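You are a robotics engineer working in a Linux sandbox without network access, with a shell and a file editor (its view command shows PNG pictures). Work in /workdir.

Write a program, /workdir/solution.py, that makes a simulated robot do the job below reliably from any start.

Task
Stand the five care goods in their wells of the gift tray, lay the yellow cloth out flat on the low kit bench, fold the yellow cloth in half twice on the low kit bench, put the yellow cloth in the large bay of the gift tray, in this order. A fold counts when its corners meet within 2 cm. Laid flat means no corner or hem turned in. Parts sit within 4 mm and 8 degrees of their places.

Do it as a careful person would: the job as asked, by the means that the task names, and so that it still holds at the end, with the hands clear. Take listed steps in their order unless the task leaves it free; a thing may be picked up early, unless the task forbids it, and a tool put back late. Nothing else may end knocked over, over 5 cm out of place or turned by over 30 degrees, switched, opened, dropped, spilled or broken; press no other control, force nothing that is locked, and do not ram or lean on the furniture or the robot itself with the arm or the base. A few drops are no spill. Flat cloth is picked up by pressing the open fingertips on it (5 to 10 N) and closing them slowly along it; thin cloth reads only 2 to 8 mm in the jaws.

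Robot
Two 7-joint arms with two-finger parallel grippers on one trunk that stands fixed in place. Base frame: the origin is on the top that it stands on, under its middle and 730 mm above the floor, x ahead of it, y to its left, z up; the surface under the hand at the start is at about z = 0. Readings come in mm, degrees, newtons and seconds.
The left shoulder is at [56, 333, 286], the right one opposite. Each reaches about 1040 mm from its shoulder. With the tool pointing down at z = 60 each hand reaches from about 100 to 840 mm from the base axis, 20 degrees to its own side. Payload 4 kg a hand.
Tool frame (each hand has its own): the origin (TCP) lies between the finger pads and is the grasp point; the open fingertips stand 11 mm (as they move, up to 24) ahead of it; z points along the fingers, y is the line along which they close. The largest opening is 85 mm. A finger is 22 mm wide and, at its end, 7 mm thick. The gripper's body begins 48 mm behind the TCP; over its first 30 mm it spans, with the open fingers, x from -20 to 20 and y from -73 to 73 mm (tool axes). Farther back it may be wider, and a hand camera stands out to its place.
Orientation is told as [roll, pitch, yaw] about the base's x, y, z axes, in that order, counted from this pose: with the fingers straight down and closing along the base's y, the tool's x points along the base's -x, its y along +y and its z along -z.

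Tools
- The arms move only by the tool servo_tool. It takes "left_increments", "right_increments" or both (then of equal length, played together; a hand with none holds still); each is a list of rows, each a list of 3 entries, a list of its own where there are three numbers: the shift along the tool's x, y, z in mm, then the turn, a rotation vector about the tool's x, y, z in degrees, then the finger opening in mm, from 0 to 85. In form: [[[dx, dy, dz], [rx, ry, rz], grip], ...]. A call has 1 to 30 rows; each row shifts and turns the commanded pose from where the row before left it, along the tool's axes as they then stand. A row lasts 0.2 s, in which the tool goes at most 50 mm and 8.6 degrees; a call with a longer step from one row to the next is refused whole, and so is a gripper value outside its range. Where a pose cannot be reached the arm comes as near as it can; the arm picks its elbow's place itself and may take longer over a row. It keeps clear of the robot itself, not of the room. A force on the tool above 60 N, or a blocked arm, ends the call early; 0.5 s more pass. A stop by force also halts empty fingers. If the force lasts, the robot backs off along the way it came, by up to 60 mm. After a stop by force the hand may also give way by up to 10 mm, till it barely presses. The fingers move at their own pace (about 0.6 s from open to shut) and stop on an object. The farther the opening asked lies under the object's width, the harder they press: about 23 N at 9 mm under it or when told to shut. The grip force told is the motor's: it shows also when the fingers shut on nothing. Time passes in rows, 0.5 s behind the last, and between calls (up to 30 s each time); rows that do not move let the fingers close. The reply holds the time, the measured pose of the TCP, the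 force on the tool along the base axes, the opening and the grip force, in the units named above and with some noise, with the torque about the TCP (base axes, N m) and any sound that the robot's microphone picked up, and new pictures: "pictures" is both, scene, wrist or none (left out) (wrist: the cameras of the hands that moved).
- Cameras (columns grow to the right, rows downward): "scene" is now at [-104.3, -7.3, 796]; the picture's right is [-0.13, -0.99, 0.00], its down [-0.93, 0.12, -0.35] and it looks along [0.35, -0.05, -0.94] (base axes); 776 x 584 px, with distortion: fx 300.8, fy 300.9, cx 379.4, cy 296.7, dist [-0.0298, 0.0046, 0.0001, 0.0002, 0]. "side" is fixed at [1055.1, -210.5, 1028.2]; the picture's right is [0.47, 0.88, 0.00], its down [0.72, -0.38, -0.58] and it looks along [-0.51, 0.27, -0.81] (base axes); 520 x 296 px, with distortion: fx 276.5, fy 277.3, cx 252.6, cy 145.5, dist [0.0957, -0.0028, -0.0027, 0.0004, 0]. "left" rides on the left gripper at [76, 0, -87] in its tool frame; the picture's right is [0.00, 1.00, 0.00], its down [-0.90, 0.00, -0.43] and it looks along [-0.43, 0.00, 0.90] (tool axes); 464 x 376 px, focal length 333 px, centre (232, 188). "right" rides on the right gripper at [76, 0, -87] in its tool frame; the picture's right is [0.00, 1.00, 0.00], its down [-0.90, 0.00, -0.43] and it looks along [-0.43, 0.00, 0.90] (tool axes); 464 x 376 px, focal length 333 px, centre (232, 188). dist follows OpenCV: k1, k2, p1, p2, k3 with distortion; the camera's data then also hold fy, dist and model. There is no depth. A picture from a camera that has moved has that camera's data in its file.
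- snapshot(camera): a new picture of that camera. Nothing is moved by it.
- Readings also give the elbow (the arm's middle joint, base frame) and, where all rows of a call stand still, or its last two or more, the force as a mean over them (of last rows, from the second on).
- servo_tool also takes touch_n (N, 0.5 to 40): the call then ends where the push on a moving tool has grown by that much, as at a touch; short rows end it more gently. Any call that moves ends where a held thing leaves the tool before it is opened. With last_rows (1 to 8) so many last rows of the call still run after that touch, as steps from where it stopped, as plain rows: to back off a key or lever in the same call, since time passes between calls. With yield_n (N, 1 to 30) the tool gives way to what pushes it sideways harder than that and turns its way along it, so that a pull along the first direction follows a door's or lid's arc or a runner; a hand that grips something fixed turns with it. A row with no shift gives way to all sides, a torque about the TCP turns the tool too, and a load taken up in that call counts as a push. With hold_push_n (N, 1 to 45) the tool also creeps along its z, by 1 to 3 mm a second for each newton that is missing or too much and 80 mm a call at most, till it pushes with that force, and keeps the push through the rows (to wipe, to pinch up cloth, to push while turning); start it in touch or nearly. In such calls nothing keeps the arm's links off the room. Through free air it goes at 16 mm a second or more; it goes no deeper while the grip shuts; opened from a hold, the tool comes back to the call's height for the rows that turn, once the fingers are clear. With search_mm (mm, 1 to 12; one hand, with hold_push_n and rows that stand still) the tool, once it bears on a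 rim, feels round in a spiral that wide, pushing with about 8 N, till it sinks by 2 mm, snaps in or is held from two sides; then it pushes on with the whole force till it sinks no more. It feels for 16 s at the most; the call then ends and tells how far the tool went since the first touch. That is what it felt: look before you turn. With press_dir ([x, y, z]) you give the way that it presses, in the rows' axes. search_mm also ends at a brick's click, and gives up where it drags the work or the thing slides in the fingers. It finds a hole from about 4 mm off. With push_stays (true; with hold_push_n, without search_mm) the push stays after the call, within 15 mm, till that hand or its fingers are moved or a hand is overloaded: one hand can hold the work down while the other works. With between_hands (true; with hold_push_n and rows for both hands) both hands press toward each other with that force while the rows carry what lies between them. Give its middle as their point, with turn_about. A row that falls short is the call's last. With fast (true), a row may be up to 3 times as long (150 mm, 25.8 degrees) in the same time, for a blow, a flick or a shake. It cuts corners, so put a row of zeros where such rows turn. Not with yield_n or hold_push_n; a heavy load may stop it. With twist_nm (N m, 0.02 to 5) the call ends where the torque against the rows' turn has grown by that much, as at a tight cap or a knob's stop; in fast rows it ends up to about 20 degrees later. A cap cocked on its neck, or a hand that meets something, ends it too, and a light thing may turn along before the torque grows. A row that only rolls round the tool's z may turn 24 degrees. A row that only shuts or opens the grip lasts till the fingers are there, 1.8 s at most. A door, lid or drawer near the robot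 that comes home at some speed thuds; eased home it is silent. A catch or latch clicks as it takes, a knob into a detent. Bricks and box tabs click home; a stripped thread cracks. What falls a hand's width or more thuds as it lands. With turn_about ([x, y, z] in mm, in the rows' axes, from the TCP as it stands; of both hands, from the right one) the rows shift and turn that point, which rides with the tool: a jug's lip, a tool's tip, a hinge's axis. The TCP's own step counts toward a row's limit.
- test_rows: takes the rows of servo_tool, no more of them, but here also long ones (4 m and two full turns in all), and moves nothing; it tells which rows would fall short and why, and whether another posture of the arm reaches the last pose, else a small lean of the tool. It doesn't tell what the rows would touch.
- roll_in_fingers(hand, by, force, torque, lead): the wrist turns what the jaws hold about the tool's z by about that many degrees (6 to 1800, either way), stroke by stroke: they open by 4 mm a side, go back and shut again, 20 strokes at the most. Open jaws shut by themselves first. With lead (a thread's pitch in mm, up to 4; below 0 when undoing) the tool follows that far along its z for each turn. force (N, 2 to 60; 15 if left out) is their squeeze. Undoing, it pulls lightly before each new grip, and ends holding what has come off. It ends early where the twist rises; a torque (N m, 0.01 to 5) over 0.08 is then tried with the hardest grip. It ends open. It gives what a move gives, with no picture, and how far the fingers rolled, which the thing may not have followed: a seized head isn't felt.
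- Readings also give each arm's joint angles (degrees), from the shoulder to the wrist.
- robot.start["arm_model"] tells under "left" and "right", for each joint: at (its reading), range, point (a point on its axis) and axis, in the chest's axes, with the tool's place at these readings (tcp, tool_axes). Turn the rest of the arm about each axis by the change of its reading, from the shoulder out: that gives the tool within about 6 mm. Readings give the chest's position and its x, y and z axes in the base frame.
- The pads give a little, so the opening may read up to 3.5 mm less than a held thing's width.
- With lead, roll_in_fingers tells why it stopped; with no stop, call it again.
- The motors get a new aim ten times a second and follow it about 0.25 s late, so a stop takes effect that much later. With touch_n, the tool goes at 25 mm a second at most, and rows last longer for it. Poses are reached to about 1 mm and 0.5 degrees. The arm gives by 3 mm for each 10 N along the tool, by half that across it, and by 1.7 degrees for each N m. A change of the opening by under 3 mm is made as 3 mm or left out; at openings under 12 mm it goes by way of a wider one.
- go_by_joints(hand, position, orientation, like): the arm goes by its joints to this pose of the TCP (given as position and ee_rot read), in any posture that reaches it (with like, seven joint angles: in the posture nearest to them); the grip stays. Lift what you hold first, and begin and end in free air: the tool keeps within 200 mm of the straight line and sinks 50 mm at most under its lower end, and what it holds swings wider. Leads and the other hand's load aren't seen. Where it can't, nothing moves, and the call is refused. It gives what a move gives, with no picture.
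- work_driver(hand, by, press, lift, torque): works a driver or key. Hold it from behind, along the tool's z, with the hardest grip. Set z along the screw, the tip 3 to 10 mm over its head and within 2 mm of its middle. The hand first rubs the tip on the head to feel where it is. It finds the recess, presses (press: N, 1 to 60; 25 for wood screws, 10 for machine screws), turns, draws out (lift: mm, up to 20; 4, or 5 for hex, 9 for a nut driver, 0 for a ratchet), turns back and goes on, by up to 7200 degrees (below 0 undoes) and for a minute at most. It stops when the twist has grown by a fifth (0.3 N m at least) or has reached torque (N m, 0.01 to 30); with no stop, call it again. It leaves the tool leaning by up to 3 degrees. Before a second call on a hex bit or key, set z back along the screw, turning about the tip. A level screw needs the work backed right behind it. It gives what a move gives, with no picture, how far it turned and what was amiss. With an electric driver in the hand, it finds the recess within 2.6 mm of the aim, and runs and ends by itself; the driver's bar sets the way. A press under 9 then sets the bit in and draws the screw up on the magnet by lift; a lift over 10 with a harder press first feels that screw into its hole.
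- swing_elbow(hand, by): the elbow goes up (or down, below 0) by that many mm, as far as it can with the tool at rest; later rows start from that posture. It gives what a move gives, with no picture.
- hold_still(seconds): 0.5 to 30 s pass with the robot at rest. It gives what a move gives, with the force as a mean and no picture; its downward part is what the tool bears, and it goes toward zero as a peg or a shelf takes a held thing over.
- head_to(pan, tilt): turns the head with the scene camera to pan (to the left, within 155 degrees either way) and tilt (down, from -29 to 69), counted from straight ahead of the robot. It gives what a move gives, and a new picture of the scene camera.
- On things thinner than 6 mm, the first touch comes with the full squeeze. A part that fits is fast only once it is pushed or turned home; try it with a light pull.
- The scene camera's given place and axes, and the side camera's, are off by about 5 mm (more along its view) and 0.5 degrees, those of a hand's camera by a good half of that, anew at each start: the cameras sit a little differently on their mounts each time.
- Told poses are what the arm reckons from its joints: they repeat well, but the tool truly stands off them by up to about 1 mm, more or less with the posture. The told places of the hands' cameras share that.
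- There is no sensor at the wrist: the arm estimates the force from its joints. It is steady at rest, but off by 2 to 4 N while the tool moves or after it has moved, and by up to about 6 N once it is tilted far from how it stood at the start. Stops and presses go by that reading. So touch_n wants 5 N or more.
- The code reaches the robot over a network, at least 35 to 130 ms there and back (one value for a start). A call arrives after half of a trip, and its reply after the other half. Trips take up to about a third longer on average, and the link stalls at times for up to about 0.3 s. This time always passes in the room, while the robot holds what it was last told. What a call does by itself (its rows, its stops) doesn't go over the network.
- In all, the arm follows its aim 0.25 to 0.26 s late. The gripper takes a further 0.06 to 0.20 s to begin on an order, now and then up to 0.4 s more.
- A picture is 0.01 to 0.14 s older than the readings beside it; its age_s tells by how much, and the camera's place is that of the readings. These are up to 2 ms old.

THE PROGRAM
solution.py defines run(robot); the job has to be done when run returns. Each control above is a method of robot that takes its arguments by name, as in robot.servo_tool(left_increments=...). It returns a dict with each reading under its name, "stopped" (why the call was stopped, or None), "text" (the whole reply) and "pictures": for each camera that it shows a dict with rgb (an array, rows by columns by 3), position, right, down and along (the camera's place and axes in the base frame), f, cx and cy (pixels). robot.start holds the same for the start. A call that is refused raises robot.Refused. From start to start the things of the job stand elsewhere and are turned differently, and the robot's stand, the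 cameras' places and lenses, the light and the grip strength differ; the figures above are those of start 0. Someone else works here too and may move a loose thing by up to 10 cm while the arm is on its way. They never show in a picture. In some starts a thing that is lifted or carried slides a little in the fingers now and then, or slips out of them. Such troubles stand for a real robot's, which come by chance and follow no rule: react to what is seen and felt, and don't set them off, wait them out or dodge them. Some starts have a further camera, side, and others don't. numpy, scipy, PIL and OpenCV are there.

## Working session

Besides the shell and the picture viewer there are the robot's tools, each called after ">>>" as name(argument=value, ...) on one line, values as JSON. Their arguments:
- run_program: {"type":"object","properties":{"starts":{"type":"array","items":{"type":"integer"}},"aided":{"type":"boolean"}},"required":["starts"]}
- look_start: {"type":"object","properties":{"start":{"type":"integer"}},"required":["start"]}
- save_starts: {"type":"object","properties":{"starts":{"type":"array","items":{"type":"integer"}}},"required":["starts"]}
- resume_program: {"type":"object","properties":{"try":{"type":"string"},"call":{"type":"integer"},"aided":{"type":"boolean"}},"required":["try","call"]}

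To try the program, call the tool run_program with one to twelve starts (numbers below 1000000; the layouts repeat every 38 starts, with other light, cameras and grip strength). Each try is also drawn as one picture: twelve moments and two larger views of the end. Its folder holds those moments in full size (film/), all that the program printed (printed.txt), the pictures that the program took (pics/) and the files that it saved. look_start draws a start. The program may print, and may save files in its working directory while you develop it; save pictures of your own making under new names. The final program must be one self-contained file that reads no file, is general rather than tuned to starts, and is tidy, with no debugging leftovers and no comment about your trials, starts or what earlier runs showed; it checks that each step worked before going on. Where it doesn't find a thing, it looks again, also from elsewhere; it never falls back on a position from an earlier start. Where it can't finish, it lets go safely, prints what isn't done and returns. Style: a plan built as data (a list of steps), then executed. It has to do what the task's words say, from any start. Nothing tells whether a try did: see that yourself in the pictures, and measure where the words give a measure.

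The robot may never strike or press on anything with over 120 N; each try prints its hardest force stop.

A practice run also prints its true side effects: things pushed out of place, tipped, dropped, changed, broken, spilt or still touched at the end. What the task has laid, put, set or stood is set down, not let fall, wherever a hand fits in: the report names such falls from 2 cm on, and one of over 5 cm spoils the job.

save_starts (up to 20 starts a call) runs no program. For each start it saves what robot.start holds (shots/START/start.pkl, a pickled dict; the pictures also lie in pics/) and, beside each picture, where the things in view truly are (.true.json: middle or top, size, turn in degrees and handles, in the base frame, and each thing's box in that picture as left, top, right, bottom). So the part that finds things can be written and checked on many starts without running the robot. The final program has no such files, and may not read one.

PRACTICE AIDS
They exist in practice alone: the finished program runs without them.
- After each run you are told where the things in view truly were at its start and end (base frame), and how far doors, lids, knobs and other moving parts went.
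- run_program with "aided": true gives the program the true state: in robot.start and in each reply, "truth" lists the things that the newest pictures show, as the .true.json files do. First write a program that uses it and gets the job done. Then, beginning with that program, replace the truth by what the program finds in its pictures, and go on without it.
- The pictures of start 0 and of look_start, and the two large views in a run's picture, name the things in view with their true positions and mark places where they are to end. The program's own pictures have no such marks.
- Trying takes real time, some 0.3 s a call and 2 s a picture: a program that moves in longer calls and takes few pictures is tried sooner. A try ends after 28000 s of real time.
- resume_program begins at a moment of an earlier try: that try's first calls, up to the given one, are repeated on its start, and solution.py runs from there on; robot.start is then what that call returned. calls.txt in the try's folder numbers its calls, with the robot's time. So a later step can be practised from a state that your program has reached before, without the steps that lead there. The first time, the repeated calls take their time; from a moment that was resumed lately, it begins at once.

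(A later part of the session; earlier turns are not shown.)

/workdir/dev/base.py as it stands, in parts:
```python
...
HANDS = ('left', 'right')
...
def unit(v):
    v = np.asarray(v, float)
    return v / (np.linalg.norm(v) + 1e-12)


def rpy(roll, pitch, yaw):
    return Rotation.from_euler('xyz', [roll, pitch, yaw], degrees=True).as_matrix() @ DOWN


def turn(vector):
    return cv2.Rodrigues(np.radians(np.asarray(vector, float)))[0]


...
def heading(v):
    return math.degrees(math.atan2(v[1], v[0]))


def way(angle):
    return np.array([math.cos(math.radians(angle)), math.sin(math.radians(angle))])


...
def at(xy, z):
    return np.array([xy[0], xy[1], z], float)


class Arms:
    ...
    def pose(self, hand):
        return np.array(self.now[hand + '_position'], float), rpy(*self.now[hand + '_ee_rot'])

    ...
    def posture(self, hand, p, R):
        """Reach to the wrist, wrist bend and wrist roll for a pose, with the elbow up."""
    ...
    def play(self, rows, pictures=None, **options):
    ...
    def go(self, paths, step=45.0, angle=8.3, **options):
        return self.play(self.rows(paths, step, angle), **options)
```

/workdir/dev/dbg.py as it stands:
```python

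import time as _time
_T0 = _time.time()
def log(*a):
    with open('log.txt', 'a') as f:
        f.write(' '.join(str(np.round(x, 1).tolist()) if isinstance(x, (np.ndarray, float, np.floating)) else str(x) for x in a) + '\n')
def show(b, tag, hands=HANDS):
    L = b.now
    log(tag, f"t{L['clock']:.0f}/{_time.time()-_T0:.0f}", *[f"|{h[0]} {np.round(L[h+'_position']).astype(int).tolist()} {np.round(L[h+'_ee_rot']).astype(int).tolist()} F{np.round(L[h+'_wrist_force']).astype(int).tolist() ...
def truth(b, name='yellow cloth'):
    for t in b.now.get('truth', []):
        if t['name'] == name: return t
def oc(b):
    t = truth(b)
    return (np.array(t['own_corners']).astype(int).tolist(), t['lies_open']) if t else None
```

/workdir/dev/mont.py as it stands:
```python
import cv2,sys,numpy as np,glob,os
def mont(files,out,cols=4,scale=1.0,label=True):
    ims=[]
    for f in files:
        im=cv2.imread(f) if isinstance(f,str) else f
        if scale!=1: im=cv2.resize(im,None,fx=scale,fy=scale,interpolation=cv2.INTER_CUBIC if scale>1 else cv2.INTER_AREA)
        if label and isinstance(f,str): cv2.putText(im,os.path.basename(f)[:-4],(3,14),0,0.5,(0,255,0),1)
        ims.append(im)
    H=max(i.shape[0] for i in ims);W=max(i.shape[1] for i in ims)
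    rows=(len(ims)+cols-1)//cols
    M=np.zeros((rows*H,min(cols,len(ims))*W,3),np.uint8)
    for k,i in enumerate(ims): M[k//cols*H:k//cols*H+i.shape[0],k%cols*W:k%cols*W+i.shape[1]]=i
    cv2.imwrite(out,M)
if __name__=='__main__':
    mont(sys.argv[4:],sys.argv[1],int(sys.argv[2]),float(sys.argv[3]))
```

```bash
cd /workdir; for r in $(ls -d runs/006*); do echo $r; cut -c1-170 $r/log.txt; done
```

```text
runs/006_start0
touch t11/14 |l [575, 314, 23] [0, 0, -142] F[-1, 0, 2] w44.4 g1 stopped in row 9 (left hand): the force on the tool changed 
pinched t17/36 |l [577, 313, 25] [0, 0, -142] F[-2, -1, 7] w4.3 g4 
up t20/49 |l [574, 311, 417] [0, 0, -142] F[0, 1, 0] w1.5 g23 
([[425, -29, 31], [472, -151, 190], [434, -140, 407], [427, -110, 124]], 0.11)
laid t28/80 |l [429, 200, 39] [0, 0, -91] F[-2, -1, 2] w1.5 g23 
look t34/100 |l [429, 200, 40] [0, 0, -91] F[-2, -1, 2] w1.5 g23 |r [450, -61, 260] [0, 25, 90] F[1, 2, -2] w85.3 g0 
([[435, -35, 1], [437, 6, 9], [427, 171, 26], [449, -38, 8]], 0.33)
touch t38/117 |r [429, -21, 25] [0, 0, 141] F[-1, 1, 1] w44.8 g1 stopped in row 6 (right hand): the force on the tool changed
pinched t41/131 |r [430, -20, 27] [0, 0, 141] F[2, 3, 7] w2.4 g23 
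both up t44/146 |l [430, 200, 329] [0, 0, -91] F[-1, 0, 1] w1.5 g23 |r [431, -20, 326] [0, 0, 141] F[1, 0, -1] w2.4 g23 
([[472, -77, 184], [417, -4, 300], [430, 171, 316], [458, -31, 307]], 0.22)
spread t47/156 |l [559, 106, 331] [0, 0, -91] F[0, 1, 1] w1.5 g23 |r [559, -105, 331] [0, 0, 141] F[1, 0, -1] w2.4 g23 
([[605, -152, 185], [545, -89, 306], [559, 77, 318], [586, -116, 310]], 0.23)
down t51/177 |l [300, 105, 31] [0, 0, -91] F[-2, -1, 4] w1.5 g23 |r [298, -105, 33] [0, 0, 141] F[2, 1, -2] w2.0 g23 
([[387, -198, 1], [285, -89, 9], [295, 77, 18], [325, -117, 13]], 0.35)
end t55/186 |l [300, 301, 249] [0, 0, -91] F[-1, -1, 2] w44.4 g0 |r [402, -30, 299] [0, 25, 90] F[2, 1, 0] w85.3 g0 
([[387, -198, 1], [293, -90, 8], [327, 111, 49], [307, -129, 12]], 0.37)
runs/006_start14
touch t10/14 |l [542, 305, 23] [0, 0, -139] F[1, 0, 2] w44.1 g0 stopped in row 9 (left hand): the force on the tool changed 
pinched t16/33 |l [543, 305, 25] [0, 0, -140] F[1, 0, 7] w3.6 g4 
up t20/48 |l [543, 303, 415] [0, 0, -140] F[-2, 1, 0] w1.5 g37 
([[392, -27, 48], [406, -112, 193], [432, -137, 405], [428, -120, 136]], 0.12)
laid t29/82 |l [429, 199, 40] [0, 0, -91] F[0, 0, 2] w1.5 g37 
look t35/102 |l [429, 200, 40] [0, 0, -91] F[0, 0, 2] w1.5 g36 |r [449, -60, 260] [0, 25, 90] F[0, 1, 0] w85.1 g0 
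([[407, -63, 1], [396, 32, 22], [428, 172, 25], [430, -25, 2]], 0.37)
touch t39/117 |r [412, -6, 24] [0, 0, 136] F[0, 1, 4] w44.8 g0 stopped in row 6 (right hand): the force on the tool changed
pinched t46/142 |r [413, -5, 26] [0, 0, 136] F[0, 0, 6] w3.6 g5 
both up t48/156 |l [428, 199, 330] [0, 0, -91] F[0, 0, 0] w1.5 g37 |r [411, -6, 328] [0, 0, 136] F[-2, 1, -1] w2.1 g37 
([[449, -35, 241], [400, 20, 306], [427, 172, 315], [425, -14, 210]], 0.21)
spread t50/165 |l [561, 105, 330] [0, 0, -91] F[-1, 1, 1] w1.5 g37 |r [561, -105, 329] [0, 0, 136] F[-3, 0, -2] w2.1 g37 
([[599, -132, 243], [552, -76, 301], [560, 78, 315], [604, -49, 146]], 0.23)
down t54/186 |l [300, 105, 32] [0, 0, -91] F[1, 1, 1] w1.5 g37 |r [300, -105, 31] [0, 0, 136] F[0, -1, 2] w2.1 g37 
([[355, -159, 5], [364, -61, 28], [299, 78, 17], [465, -76, 1]], 0.4)
end t58/195 |l [300, 300, 251] [0, 0, -91] F[-1, -1, 0] w44.5 g0 |r [399, -30, 301] [0, 25, 90] F[-1, -1, 0] w84.7 g0 
([[371, -148, 8], [371, -43, 30], [271, 86, 27], [472, -56, 1]], 0.45)
runs/006_start17
touch t9/14 |l [537, 277, 23] [0, 0, -132] F[1, 1, 0] w43.9 g0 stopped in row 10 (left hand): the force on the tool changed
pinched t12/21 |l [539, 276, 25] [0, 0, -132] F[1, -1, 7] w2.0 g24 
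up t15/35 |l [539, 277, 415] [0, 0, -132] F[0, 0, -1] w2.0 g24 
([[439, -38, 33], [408, -124, 163], [429, -141, 410], [375, -143, 161]], 0.13)
laid t23/66 |l [429, 203, 45] [0, 0, -90] F[1, 0, 0] w2.0 g24 
look t29/83 |l [429, 202, 45] [0, 0, -90] F[0, -1, 1] w2.0 g24 |r [450, -61, 260] [0, 25, 90] F[-2, 0, -1] w85.3 g0 
([[449, -46, 1], [414, 6, 18], [429, 181, 36], [404, -5, 35]], 0.34)
touch t35/105 |r [425, 11, 25] [0, 0, -142] F[0, 0, 2] w43.9 g0 stopped in row 6 (right hand): the force on the tool changed
pinched t41/139 |r [425, 13, 28] [0, 0, -143] F[-1, 2, 7] w5.1 g5 
both up t44/152 |l [429, 203, 330] [0, 0, -90] F[0, 1, -1] w2.0 g24 |r [427, 12, 325] [0, 0, -143] F[1, -2, -2] w2.0 g24 
([[450, -24, 64], [402, 241, 74], [428, 181, 321], [402, 3, 307]], 0.15)
spread t46/158 |l [560, 104, 329] [0, 0, -90] F[-1, -1, -1] w2.0 g24 |r [560, -104, 331] [0, 0, -143] F[0, 1, -2] w2.0 g24 
([[598, -141, 70], [573, 132, 71], [559, 83, 321], [535, -113, 313]], 0.15)
down t50/173 |l [301, 105, 34] [0, 0, -90] F[2, -3, 0] w2.4 g24 |r [300, -106, 32] [0, 0, -143] F[-1, 3, 1] w2.0 g23 
([[550, -129, 1], [509, 160, 1], [301, 82, 26], [276, -116, 15]], 0.77)
end t55/181 |l [300, 302, 249] [0, 0, -90] F[0, 0, -1] w43.9 g0 |r [400, -29, 298] [0, 25, 90] F[-1, 1, -2] w85.3 g0 
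([[550, -130, 2], [510, 159, 1], [285, 82, 17], [279, -123, 1]], 0.79)
runs/006_start5
touch t10/13 |l [578, 272, 23] [0, 0, -141] F[-2, 2, 1] w44.8 g0 stopped in row 10 (left hand): the force on the tool changed
pinched t11/17 |l [578, 271, 25] [0, 0, -141] F[-2, 1, 7] w1.6 g31 
up t15/31 |l [578, 270, 414] [0, 0, -141] F[-1, 3, -2] w1.6 g31 
([[427, -27, 45], [430, -61, 194], [429, -145, 396], [436, -73, 147]], 0.12)
laid t23/61 |l [431, 203, 44] [0, 0, -90] F[0, 0, -1] w1.6 g31 
look t28/77 |l [431, 202, 44] [0, 0, -90] F[0, 0, -1] w1.6 g31 |r [450, -59, 260] [0, 25, 90] F[1, -1, 0] w85.2 g0 
([[414, -36, 1], [398, 34, 11], [431, 176, 22], [502, -11, 16]], 0.52)
touch t32/92 |r [478, 1, 24] [0, 0, 156] F[1, -2, 0] w44.0 g0 stopped in row 6 (right hand): the force on the tool changed
pinched t35/103 |r [480, 2, 26] [0, 0, 156] F[0, 0, 6] w1.6 g31 
both up t37/120 |l [430, 202, 330] [0, 0, -90] F[-1, 1, -2] w1.6 g31 |r [479, 1, 326] [0, 0, 156] F[1, -1, -2] w1.6 g31 
([[479, -29, 188], [402, 83, 156], [430, 176, 308], [505, 2, 322]], 0.22)
spread t40/132 |l [560, 105, 330] [0, 0, -90] F[-1, 1, 0] w1.6 g31 |r [561, -104, 329] [0, 0, 156] F[0, 0, 0] w1.6 g31 
([[566, -136, 192], [535, 78, 109], [559, 79, 308], [587, -102, 324]], 0.2)
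down t44/151 |l [301, 104, 32] [0, 0, -90] F[0, 2, 1] w1.6 g31 |r [299, -106, 33] [0, 0, 156] F[2, 0, 0] w1.6 g31 
([[374, -194, 7], [474, 77, 1], [301, 78, 10], [325, -105, 29]], 0.5)
end t48/158 |l [300, 301, 250] [0, 0, -90] F[0, 0, -2] w44.4 g0 |r [400, -30, 300] [0, 25, 90] F[0, 0, -2] w85.2 g0 
([[378, -194, 9], [474, 77, 1], [291, 88, 3], [316, -121, 22]], 0.5)
```

```bash
cd /workdir; python3 - <<'E'
import sys,glob,cv2; sys.path.insert(0,'dev')
from mont import mont
fs=[]
for s in (0,5,14,17):
    d=f'runs/006_start{s}/pics/'
    L=sorted(glob.glob(d+'*_left.png'));R=sorted(glob.glob(d+'*_right.png'));S=sorted(glob.glob(d+'*_scene.png'))
    sc=lambda f:cv2.resize(cv2.imread(f)[30:312,210:558],(464,376))
    fs+=[sc(S[1]),R[2],sc(S[4]),sc(S[5]),R[-1]]
mont(fs,'dev/a.png',5,0.85)
E
```

```text
(no output)
```

View /workdir/dev/a.png

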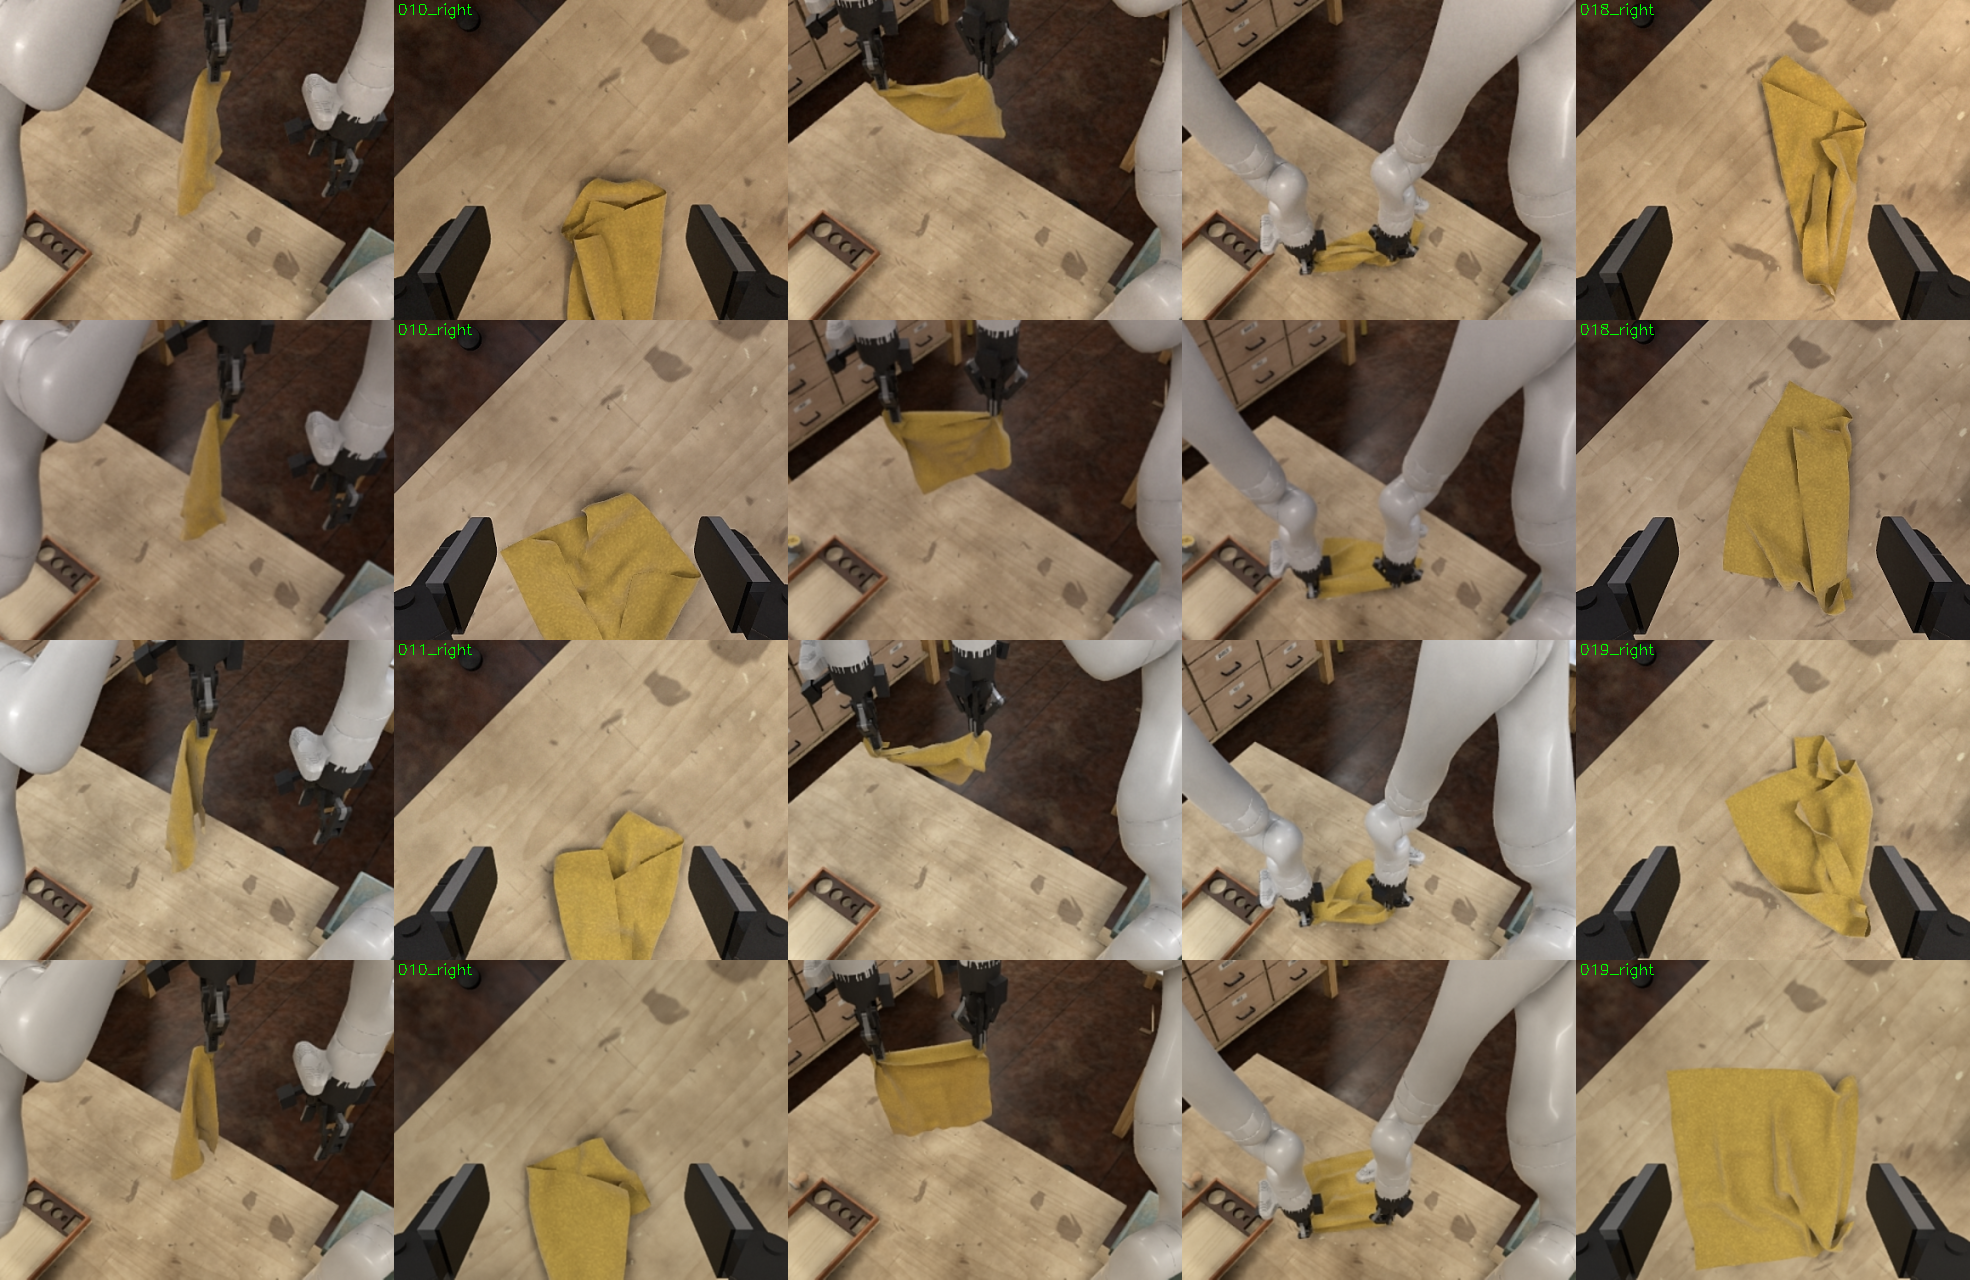

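```bash
cd /workdir; cat > dev/xlib.py <<'E'

def hand_yaw(b, h, p, close_dir):
    y = heading(close_dir) - 90
    return min((y, y + 180), key=lambda a: abs(abs(b.posture(h, p, rpy(0, 0, a))[2]) - 70))
def pinch(b, spots, width=44, z0=45, push=7, n=2, pics=None):
    b.go({h: [(at(xy, z0 + 70), rpy(0, 0, yaw), width), (at(xy, z0),)] for h, (xy, yaw) in spots.items()})
    for h, (xy, yaw) in spots.items():
        b.go({h: [(at(xy, 10), rpy(0, 0, yaw))]}, step=5, touch_n=6); show(b, 'touch', [h])
    rows = [[[0,0,0],[0,0,0], width * (1 - (i + 1) / n)] for i in range(n)]
    b.play({h: rows for h in spots}, hold_push_n=push, pictures=pics); show(b, 'pinched', spots)
def corners(b): return np.array(truth(b)['own_corners'])
def bis(C,i):
    return unit(unit(C[(i+1)%4,:2]-C[i,:2])+unit(C[(i-1)%4,:2]-C[i,:2]))
def look(b, c=(420,0)):
    p,_=b.pose('left'); q,_=b.pose('right')
    b.go({'left':[(at(p,max(p[2],110)),),([380,330,250],)],'right':[(at(q,max(q[2],110)),),([c[0],c[1]+30,330],rpy(0,20,90),85)]},pictures='wrist'); log('LOOK',oc(b))
E
cat > dev/x2.py <<'E'

def run(robot):
    b = Arms(robot); b.grip={'left':44,'right':85}
    C=corners(b); far=sorted(np.argsort(-C[:,0])[:2],key=lambda i:-C[i,1])
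    sp={}
    for h,i in zip(HANDS,far):
        d=bis(C,i); xy=C[i,:2]+24*d; sp[h]=(xy,hand_yaw(b,h,at(xy,30),[-d[1],d[0]]))
    log(sp)
    pinch(b,sp,width=36,pics='wrist')
    gap=np.linalg.norm(sp['left'][0]-sp['right'][0]); a=heading(sp['left'][0]-sp['right'][0])-90
    R={h:rpy(0,0,sp[h][1]-a) for h in HANDS}; sg={'left':1,'right':-1}
    def both(pts,g=gap,**k): b.go({h:[([x,20+sg[h]*g/2,z],R[h]) for x,z in pts] for h in HANDS},**k)
    both([(470,120),(340,340)],step=30,pictures='both'); show(b,'up'); log(oc(b))
    both([(240,345),(260,290),(330,220),(500,60),(540,32)],step=30,pictures='both'); show(b,'down'); log(oc(b))
    for h in HANDS:
        p,Q=b.pose(h); b.go({h:[(at(p,10),)]},step=5,touch_n=5); show(b,'touch',[h])
    b.play({h:[[[0,0,0],[0,0,0],20],[[0,0,0],[0,0,0],40]] for h in HANDS},hold_push_n=4,pictures='wrist'); show(b,'opened')
    look(b)
E
cat dev/base.py dev/dbg.py dev/xlib.py dev/x2.py > solution.py
```

```text
(no output)
```

>>> resume_program(try="runs/006_start17", call=15, aided=true)

```text
start 17: the program ran to its end; ended at 83 s after 10 calls; force stops 0; side effects: none; picture: runs/007_start17/film.png
truly, at the start (base frame, mm): tin of table wax middle [409.0, 514.0, 22.0], turned 29.0 degrees; small oil bottle middle [583.0, 581.0, 42.0], turned 27.0 degrees; turned wax dauber middle [505.0, 413.0, 14.0], turned 48.0 degrees; blue filler stick middle [464.0, 598.0, 33.0], turned -136.0 degrees; red rubbing block middle [542.0, 646.0, 13.0], turned 23.0 degrees; yellow cloth middle [634.0, 384.0, 16.0], its own corners [[715.0, 446.0, 1.0], [596.0, 433.0, 1.0], [519.0, 257.0, 1.0], [715.0, 322.0, 2.0]], 37% lying open; low kit bench top [304.0, 92.0, 0.0], turned -135.0 degrees; large bay of the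 gift tray top [297.0, 396.0, 6.0], turned -135.0 degrees; gift tray middle [322.0, 371.0, 13.0], turned -135.0 degrees; care goods board middle [437.0, 578.0, 10.0], turned -136.0 degrees
truly, at the end (base frame, mm): tin of table wax middle [409.0, 514.0, 22.0], turned 29.0 degrees; small oil bottle middle [583.0, 581.0, 42.0], turned 27.0 degrees; turned wax dauber middle [505.0, 413.0, 14.0], turned 48.0 degrees; blue filler stick middle [464.0, 598.0, 33.0], turned -136.0 degrees; red rubbing block middle [542.0, 646.0, 13.0], turned 23.0 degrees; yellow cloth middle [417.0, 19.0, 2.0], its own corners [[559.0, -126.0, 10.0], [562.0, 137.0, 1.0], [275.0, 163.0, 9.0], [275.0, -126.0, 8.0]], 92% lying open; low kit bench top [304.0, 92.0, 0.0], turned -135.0 degrees; large bay of the gift tray top [297.0, 396.0, 6.0], turned -135.0 degrees; gift tray middle [322.0, 371.0, 13.0], turned -135.0 degrees; care goods board middle [437.0, 578.0, 10.0], turned -136.0 degrees
```

```bash
cd /workdir; r=$(ls -d runs/* | tail -1); echo $r; cut -c1-170 $r/log.txt; tail -3 $r/calls.txt; python3 dev/mont.py dev/a.png 5 0.8 $(ls $r/pics/*_{left,right}.png | sed 's/.*pics.//' | sort | sed "s#^#$r/pics/#" | tail -10)
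```

```text
runs/007_start17
{'left': (array([497.41938538, 138.56160144]), -121.61388355588909), 'right': (array([ 532.1085047 , -114.00330047]), -221.79974459113322)}
touch t59/183 |l [498, 138, 24] [0, 0, -121] F[-1, 1, 0] w36.0 g0 stopped in row 6 (left hand): the force on the tool changed 
touch t61/188 |r [532, -114, 24] [0, 0, 138] F[-2, 0, -1] w36.0 g0 stopped in row 7 (right hand): the force on the tool changed
pinched t68/211 |l [499, 137, 25] [1, 0, -121] F[0, 0, 8] w1.4 g8 |r [534, -112, 25] [0, 0, 138] F[-1, 0, 8] w2.0 g17 
up t71/229 |l [341, 147, 337] [-1, 0, -129] F[1, 0, -2] w1.4 g7 |r [341, -107, 336] [1, 0, 130] F[-1, 0, -3] w2.0 g17 
([[356, -126, 322], [360, 143, 292], [293, 151, 56], [278, -123, 73]], 0.15)
down t76/253 |l [540, 147, 32] [0, 0, -129] F[0, 0, -1] w1.4 g8 |r [540, -107, 33] [0, 0, 130] F[-1, 0, -2] w2.0 g16 
([[555, -125, 19], [558, 130, 1], [274, 162, 9], [275, -128, 8]], 0.88)
touch t77/256 |l [540, 147, 25] [0, 0, -129] F[1, 1, 0] w1.4 g7 stopped in row 4 (left hand): the force on the tool changed 
touch t79/260 |r [540, -106, 26] [0, 0, 130] F[-1, 0, -1] w2.0 g17 stopped in row 3 (right hand): the force on the tool changed
opened t80/265 |l [540, 146, 23] [0, 0, -129] F[-1, 1, 3] w40.1 g0 |r [540, -106, 24] [0, 0, 130] F[-1, 0, 4] w40.5 g1 
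LOOK ([[559, -126, 10], [562, 137, 1], [275, 163, 9], [275, -126, 8]], 0.92)
23 78.7 s servo_tool
24 80.0 s servo_tool
25 83.1 s servo_tool
```

View /workdir/dev/a.png

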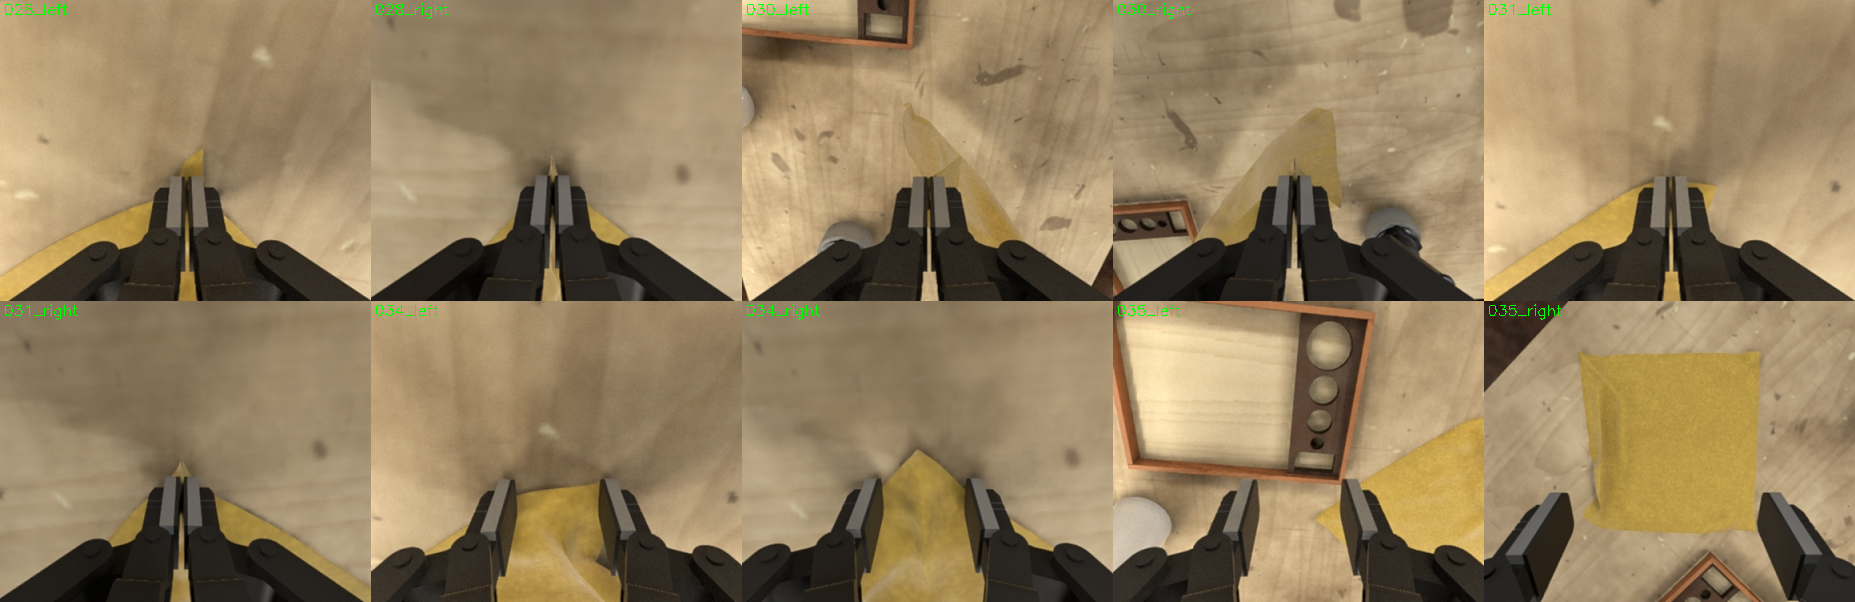

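```bash
cd /workdir; cat >> dev/xlib.py <<'E'
def tilt(d, ang):
    "lean so that the hand's body moves toward d"
    return turn(ang*np.array([-d[1],d[0],0.0]))
def arc(b, ends, height, z_end, tilts=0, n=8, **k):
    paths={}
    for h,e in ends.items():
        p,R=b.pose(h); d=unit(e-p[:2]); tip=p+24*R[:,2]; st=[]
        for i in range(1,n+1):
            t=i/n; s=(1-math.cos(math.pi*t))/2*0.5+t*0.5
            Q=tilt(d,tilts*t)@R
            q=at(tip[:2]+s*(e-tip[:2]), tip[2]+(z_end-tip[2])*t+height*math.sin(math.pi*t))
            st.append((q-24*Q[:,2],Q))
        paths[h]=st
    b.go(paths,step=22,**k)
E
cat > dev/x2.py <<'E'

def run(robot):
    b = Arms(robot); b.grip={'left':40,'right':85}
    C=corners(b); near=sorted(np.argsort(C[:,0])[:2],key=lambda i:-C[i,1]); far=sorted(np.argsort(-C[:,0])[:2],key=lambda i:-C[i,1])
    sp={}; ends={}
    for h,i,j in zip(HANDS,near,far):
        d=bis(C,i); xy=C[i,:2]+24*d; sp[h]=(xy,hand_yaw(b,h,at(xy,30),[-d[1],d[0]])); ends[h]=xy+[256,0]
    log(sp)
    pinch(b,sp,width=36,pics='wrist')
    arc(b,ends,105,10,pictures='both'); show(b,'over'); log(oc(b))
    b.play({h:[[[0,0,0],[0,0,0],30]] for h in HANDS},pictures='wrist'); show(b,'opened'); log(oc(b))
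    look(b)
E
cat dev/base.py dev/dbg.py dev/xlib.py dev/x2.py > solution.py
cat > dev/last.sh <<'E'
#!/bin/bash
# last.sh npics cols scale
cd /workdir; r=$(ls -d runs/* | tail -1); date; echo $r; cut -c1-170 $r/log.txt | grep -v ^touch; tail -1 $r/calls.txt; python3 dev/mont.py dev/a.png ${2:-5} ${3:-0.8} $(ls $r/pics/*_{left,right}.png | sed 's/.*pics.//' | sort | sed "s#^#$r/pics/#" | tail -${1:-10})
E
chmod +x dev/last.sh
```

```text
(no output)
```

>>> resume_program(try="runs/007_start17", call=25, aided=true)

```text
start 17: the program ran to its end; ended at 109 s after 7 calls; force stops 0; side effects: none; picture: runs/008_start17/film.png
truly, at the start (base frame, mm): tin of table wax middle [409.0, 514.0, 22.0], turned 29.0 degrees; small oil bottle middle [583.0, 581.0, 42.0], turned 27.0 degrees; turned wax dauber middle [505.0, 413.0, 14.0], turned 48.0 degrees; blue filler stick middle [464.0, 598.0, 33.0], turned -136.0 degrees; red rubbing block middle [542.0, 646.0, 13.0], turned 23.0 degrees; yellow cloth middle [634.0, 384.0, 16.0], its own corners [[715.0, 446.0, 1.0], [596.0, 433.0, 1.0], [519.0, 257.0, 1.0], [715.0, 322.0, 2.0]], 37% lying open; low kit bench top [304.0, 92.0, 0.0], turned -135.0 degrees; large bay of the gift tray top [297.0, 396.0, 6.0], turned -135.0 degrees; gift tray middle [322.0, 371.0, 13.0], turned -135.0 degrees; care goods board middle [437.0, 578.0, 10.0], turned -136.0 degrees
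truly, at the end (base frame, mm): tin of table wax middle [409.0, 514.0, 22.0], turned 29.0 degrees; small oil bottle middle [583.0, 581.0, 42.0], turned 27.0 degrees; turned wax dauber middle [505.0, 413.0, 14.0], turned 48.0 degrees; blue filler stick middle [464.0, 598.0, 33.0], turned -136.0 degrees; red rubbing block middle [542.0, 646.0, 13.0], turned 23.0 degrees; yellow cloth middle [514.0, 17.0, 4.0], its own corners [[556.0, -133.0, 5.0], [557.0, 138.0, 1.0], [534.0, 160.0, 16.0], [520.0, -91.0, 6.0]], 45% lying open; low kit bench top [304.0, 92.0, 0.0], turned -135.0 degrees; large bay of the gift tray top [297.0, 396.0, 6.0], turned -135.0 degrees; gift tray middle [322.0, 371.0, 13.0], turned -135.0 degrees; care goods board middle [437.0, 578.0, 10.0], turned -136.0 degrees
```

```bash
/workdir/dev/last.sh 8 4 0.9
```

```text
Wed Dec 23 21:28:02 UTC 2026
runs/008_start17
{'left': (array([291.18690259, 145.28040112]), 132.41178582537043), 'right': (array([ 291.97056275, -109.02943725]), 225.0)}
pinched t98/137 |l [292, 143, 25] [0, 0, 132] F[-1, -2, 7] w2.0 g14 |r [294, -107, 26] [0, 0, -135] F[0, 3, 7] w2.7 g6 
over t102/160 |l [547, 148, 29] [0, 0, 132] F[0, -2, 0] w2.0 g14 |r [546, -112, 28] [0, 0, -135] F[-1, 2, -2] w2.0 g4 
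([[555, -132, 1], [556, 141, 0], [534, 162, 18], [527, -95, 4]], 0.44)
opened t104/169 |l [546, 148, 29] [0, 0, 132] F[1, 0, -1] w29.9 g0 |r [547, -113, 28] [0, 0, -135] F[-1, 1, -2] w29.9 g0 
([[556, -133, 3], [556, 138, 1], [530, 157, 14], [519, -91, 5]], 0.45)
LOOK ([[556, -133, 5], [557, 138, 1], [534, 160, 16], [520, -91, 6]], 0.45)
32 108.8 s servo_tool
```

View /workdir/dev/a.png

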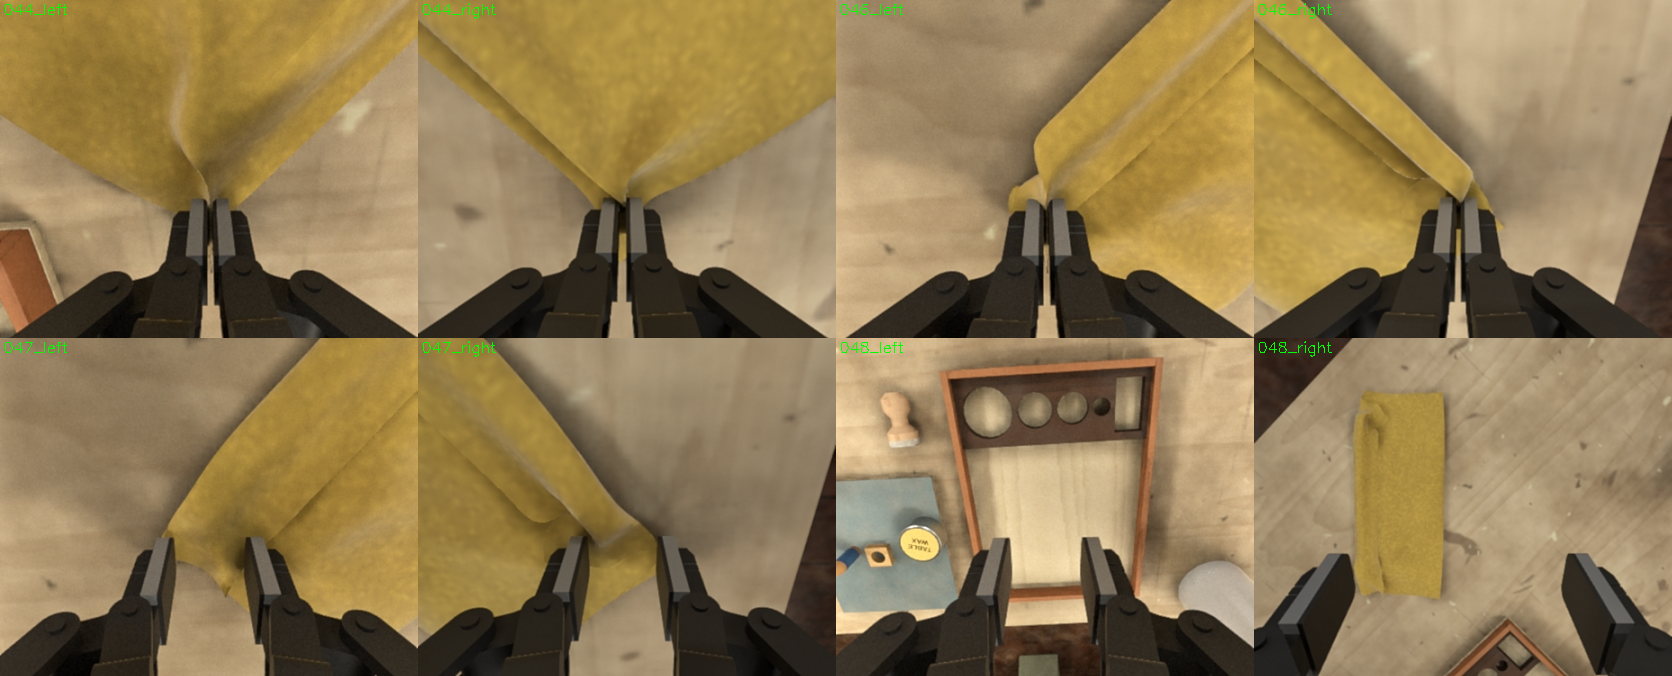

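```bash
cd /workdir
cat >> dev/xlib.py <<'E'
def pair(b, pts, gap, yaws0, **k):
    "pts: (centre xy, heading of left-from-right line, z, tilt toward drag dir vector or None)"
    paths={}
    for h,s in zip(HANDS,(1,-1)):
        st=[]
        for c,a,z,t in pts:
            R=rpy(0,0,a+yaws0[h])
            if t is not None and np.linalg.norm(t)>0: R=tilt(unit(t),np.linalg.norm(t))@R
            st.append((at(np.array(c)+s*gap/2*way(a),z)-24*R[:,2],R))
        paths[h]=st
    b.go(paths,**k)
E
cat > dev/x2.py <<'E'

def run(robot):
    b = Arms(robot); b.grip={'left':40,'right':85}
    C=corners(b); near=sorted(np.argsort(C[:,0])[:2],key=lambda i:-C[i,1]); far=sorted(np.argsort(-C[:,0])[:2],key=lambda i:-C[i,1])
    sp={'left':(np.array([418,155-14.]),-90),'right':(np.array([418,-126+14.]),90)}
    pinch(b,sp,width=40,pics='wrist')
    Y={'left':-180,'right':0}; gap=255
    pair(b,[((418,15),90,60,None),((418,15),90,190,None)],gap,Y,step=25,pictures='both'); show(b,'up'); log(oc(b))
    pair(b,[((440,-130),10,190,None)],gap,Y,step=25,pictures='both'); show(b,'turned'); log(oc(b))
    d=-way(10-90)
    c=np.array([440,-130.])
    pair(b,[(c+d*s,10,z,d*t) for s,z,t in [(20,150,0),(60,120,5),(170,30,25),(215,12,30)]],gap,Y,step=22,pictures='both'); show(b,'down'); log(oc(b))
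    b.play({h:[[[0,0,0],[0,0,0],24]] for h in HANDS},pictures='wrist'); show(b,'opened'); log(oc(b))
    b.go({h:[(b.pose(h)[0]-60*b.pose(h)[1][:,2],)] for h in HANDS})
    b.go({'left':[([520,300,250],rpy(0,0,-90))],'right':[([330,-200,250],rpy(0,0,-20))]})
    look(b,(440,0))
E
cat dev/base.py dev/dbg.py dev/xlib.py dev/x2.py > solution.py
```

```text
(no output)
```

>>> resume_program(try="runs/007_start17", call=25, aided=true)

```text
start 17: the program ran to its end; ended at 123 s after 13 calls; force stops 0; side effects: none; picture: runs/009_start17/film.png
truly, at the start (base frame, mm): tin of table wax middle [409.0, 514.0, 22.0], turned 29.0 degrees; small oil bottle middle [583.0, 581.0, 42.0], turned 27.0 degrees; turned wax dauber middle [505.0, 413.0, 14.0], turned 48.0 degrees; blue filler stick middle [464.0, 598.0, 33.0], turned -136.0 degrees; red rubbing block middle [542.0, 646.0, 13.0], turned 23.0 degrees; yellow cloth middle [634.0, 384.0, 16.0], its own corners [[715.0, 446.0, 1.0], [596.0, 433.0, 1.0], [519.0, 257.0, 1.0], [715.0, 322.0, 2.0]], 37% lying open; low kit bench top [304.0, 92.0, 0.0], turned -135.0 degrees; large bay of the gift tray top [297.0, 396.0, 6.0], turned -135.0 degrees; gift tray middle [322.0, 371.0, 13.0], turned -135.0 degrees; care goods board middle [437.0, 578.0, 10.0], turned -136.0 degrees
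truly, at the end (base frame, mm): tin of table wax middle [409.0, 514.0, 22.0], turned 29.0 degrees; small oil bottle middle [583.0, 581.0, 42.0], turned 27.0 degrees; turned wax dauber middle [505.0, 413.0, 14.0], turned 48.0 degrees; blue filler stick middle [464.0, 598.0, 33.0], turned -136.0 degrees; red rubbing block middle [542.0, 646.0, 13.0], turned 23.0 degrees; yellow cloth middle [405.0, 71.0, 12.0], its own corners [[361.0, 90.0, 4.0], [520.0, -10.0, 5.0], [530.0, -8.0, 1.0], [355.0, 88.0, 0.0]], 28% lying open; low kit bench top [304.0, 92.0, 0.0], turned -135.0 degrees; large bay of the gift tray top [297.0, 396.0, 6.0], turned -135.0 degrees; gift tray middle [322.0, 371.0, 13.0], turned -135.0 degrees; care goods board middle [437.0, 578.0, 10.0], turned -136.0 degrees
```

```bash
cd /workdir; dev/last.sh 1 >/dev/stdout; r=$(ls -d runs/* | tail -1); python3 - $r <<'E'
import sys,glob,cv2; sys.path.insert(0,'dev')
from mont import mont
d=sys.argv[1]+'/pics/'
L=sorted(glob.glob(d+'*_left.png'));R=sorted(glob.glob(d+'*_right.png'));S=sorted(glob.glob(d+'*_scene.png'))
sc=lambda f:cv2.resize(cv2.imread(f)[30:312,210:558],(464,376))
mont([L[-6],sc(S[-3]),sc(S[-2]),sc(S[-1]),R[-2],R[-1]],'dev/a.png',3,1)
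E
```

```text
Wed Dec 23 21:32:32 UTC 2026
runs/009_start17
pinched t96/38 |l [419, 141, 25] [0, 0, -90] F[0, 2, 6] w2.4 g6 |r [420, -111, 25] [0, 0, 90] F[0, 1, 8] w2.4 g8 
up t99/49 |l [418, 143, 211] [0, 0, -90] F[0, 0, -2] w2.0 g6 |r [417, -114, 210] [0, 0, 90] F[1, 0, -2] w2.4 g7 
([[425, -129, 55], [439, 160, 58], [415, 166, 56], [405, -124, 54]], 0.1)
turned t107/90 |l [566, -107, 213] [0, 0, -170] F[-2, 1, -1] w2.4 g6 |r [315, -151, 214] [0, 0, 10] F[2, 0, -2] w2.0 g8 
([[400, -145, 210], [542, -127, 67], [545, -104, 66], [394, -87, 202]], 0.15)
down t110/117 |l [527, 115, 33] [30, 0, -170] F[-2, -2, 1] w2.4 g7 |r [274, 70, 33] [-30, 0, 10] F[0, 0, -3] w2.0 g8 
([[363, 89, 6], [519, -12, 5], [530, -9, 1], [356, 88, 1]], 0.27)
opened t112/123 |l [528, 115, 34] [30, 0, -170] F[0, -2, 1] w24.5 g0 |r [273, 71, 33] [-30, 0, 10] F[-2, -1, -3] w24.1 g0 
([[361, 90, 4], [520, -10, 5], [530, -8, 1], [355, 88, 0]], 0.28)
LOOK ([[361, 90, 4], [520, -10, 5], [530, -8, 1], [355, 88, 0]], 0.28)
38 123.0 s servo_tool
```

View /workdir/dev/a.png

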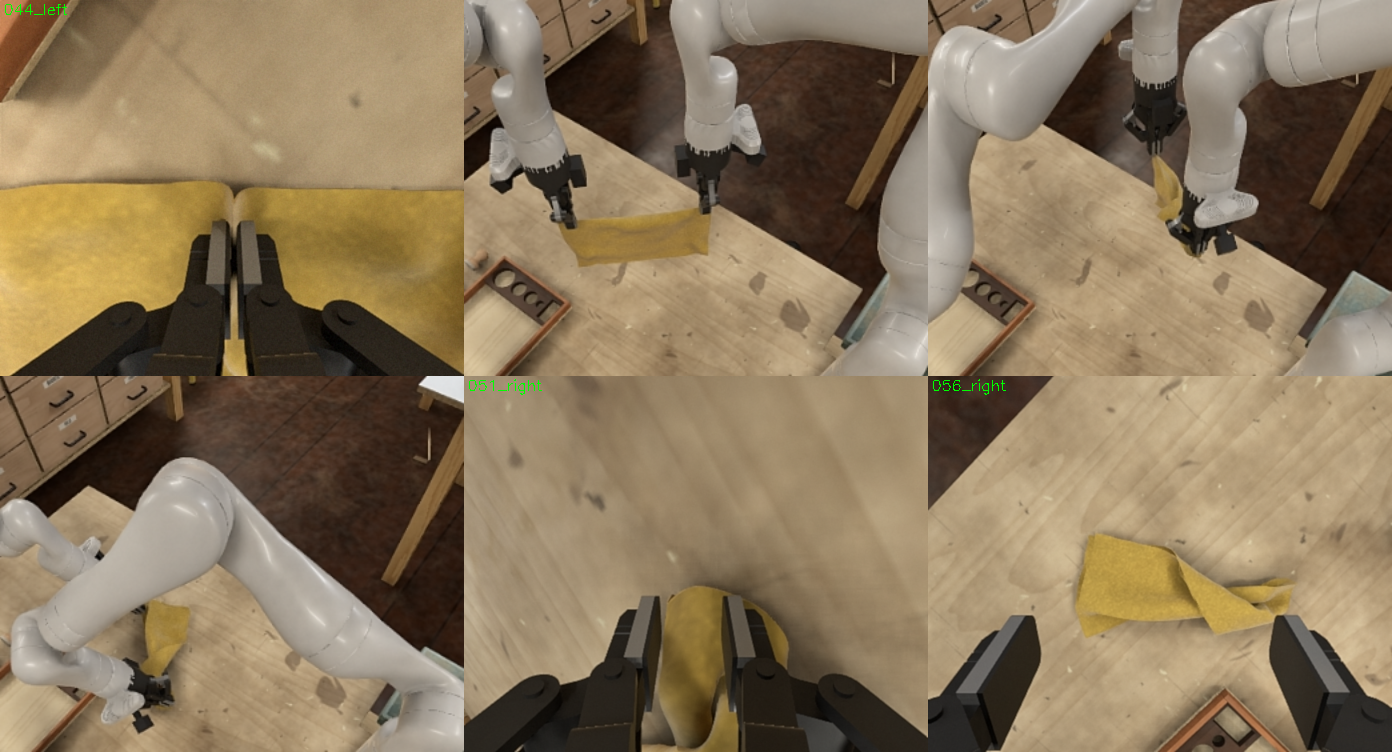

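```bash
cd /workdir; cat > dev/x2.py <<'E'

def run(robot):
    b = Arms(robot); b.grip={'left':40,'right':85}
    sp={'left':(np.array([418,155-14.]),-90),'right':(np.array([418,-126+14.]),-90)}
    pinch(b,sp,width=40)
    Y={'left':-180,'right':-180}; gap=258
    pair(b,[((418,15),90,60,None),((418,15),90,190,None),((425,-60),50,190,None),((440,-130),10,190,None)],gap,Y,step=25); show(b,'turned'); log(oc(b))
    d=-way(10-90)
    c=np.array([440,-130.])
    pair(b,[(c+d*s,10,z,d*t) for s,z,t in [(20,150,0),(60,120,5),(170,30,20),(205,12,25)]],gap,Y,step=22,pictures='both'); show(b,'down'); log(oc(b))
    b.play({h:[[[0,0,0],[0,0,0],24]] for h in HANDS}); show(b,'opened')
    b.go({h:[(b.pose(h)[0]-60*b.pose(h)[1][:,2],)] for h in HANDS})
    b.go({'left':[([520,300,250],rpy(0,0,-90))],'right':[([330,-200,250],rpy(0,0,-170))]})
    b.go({'right':[([440,-20,300],rpy(0,20,-170),85)]},pictures='wrist'); log(oc(b))
    C=corners(b); m=C[:,:2].mean(0); e=C[np.argmax(C[:,0]),:2]-C[np.argmin(C[:,0]),:2]; a=heading(e)+90; n=way(a)
    sp={'left':(m+n*(136-16),a-180),'right':(m+n*16,a)}; log(sp)
    pinch(b,sp,width=40,pics='both')
    Y={'left':-180,'right':0}; gap=104; c=m+n*68; d=way(a-90)
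    pair(b,[(c,a,60,None),(c,a,185,None),(c-d*100,a,185,None)],gap,Y,step=25,pictures='both'); show(b,'up'); log(oc(b))
    c=c-d*100
    pair(b,[(c+d*s,a,z,d*t) for s,z,t in [(20,150,0),(60,120,5),(170,32,20),(205,15,25)]],gap,Y,step=22,pictures='both'); show(b,'down'); log(oc(b))
    b.play({h:[[[0,0,0],[0,0,0],26]] for h in HANDS}); show(b,'opened')
    b.go({h:[(b.pose(h)[0]-60*b.pose(h)[1][:,2],)] for h in HANDS})
    b.go({'left':[([480,330,250],rpy(0,0,-90))],'right':[([480,-20,220],rpy(0,20,90),85)]},pictures='wrist'); log(oc(b))
E
cat dev/base.py dev/dbg.py dev/xlib.py dev/x2.py > solution.py
```

```text
(no output)
```

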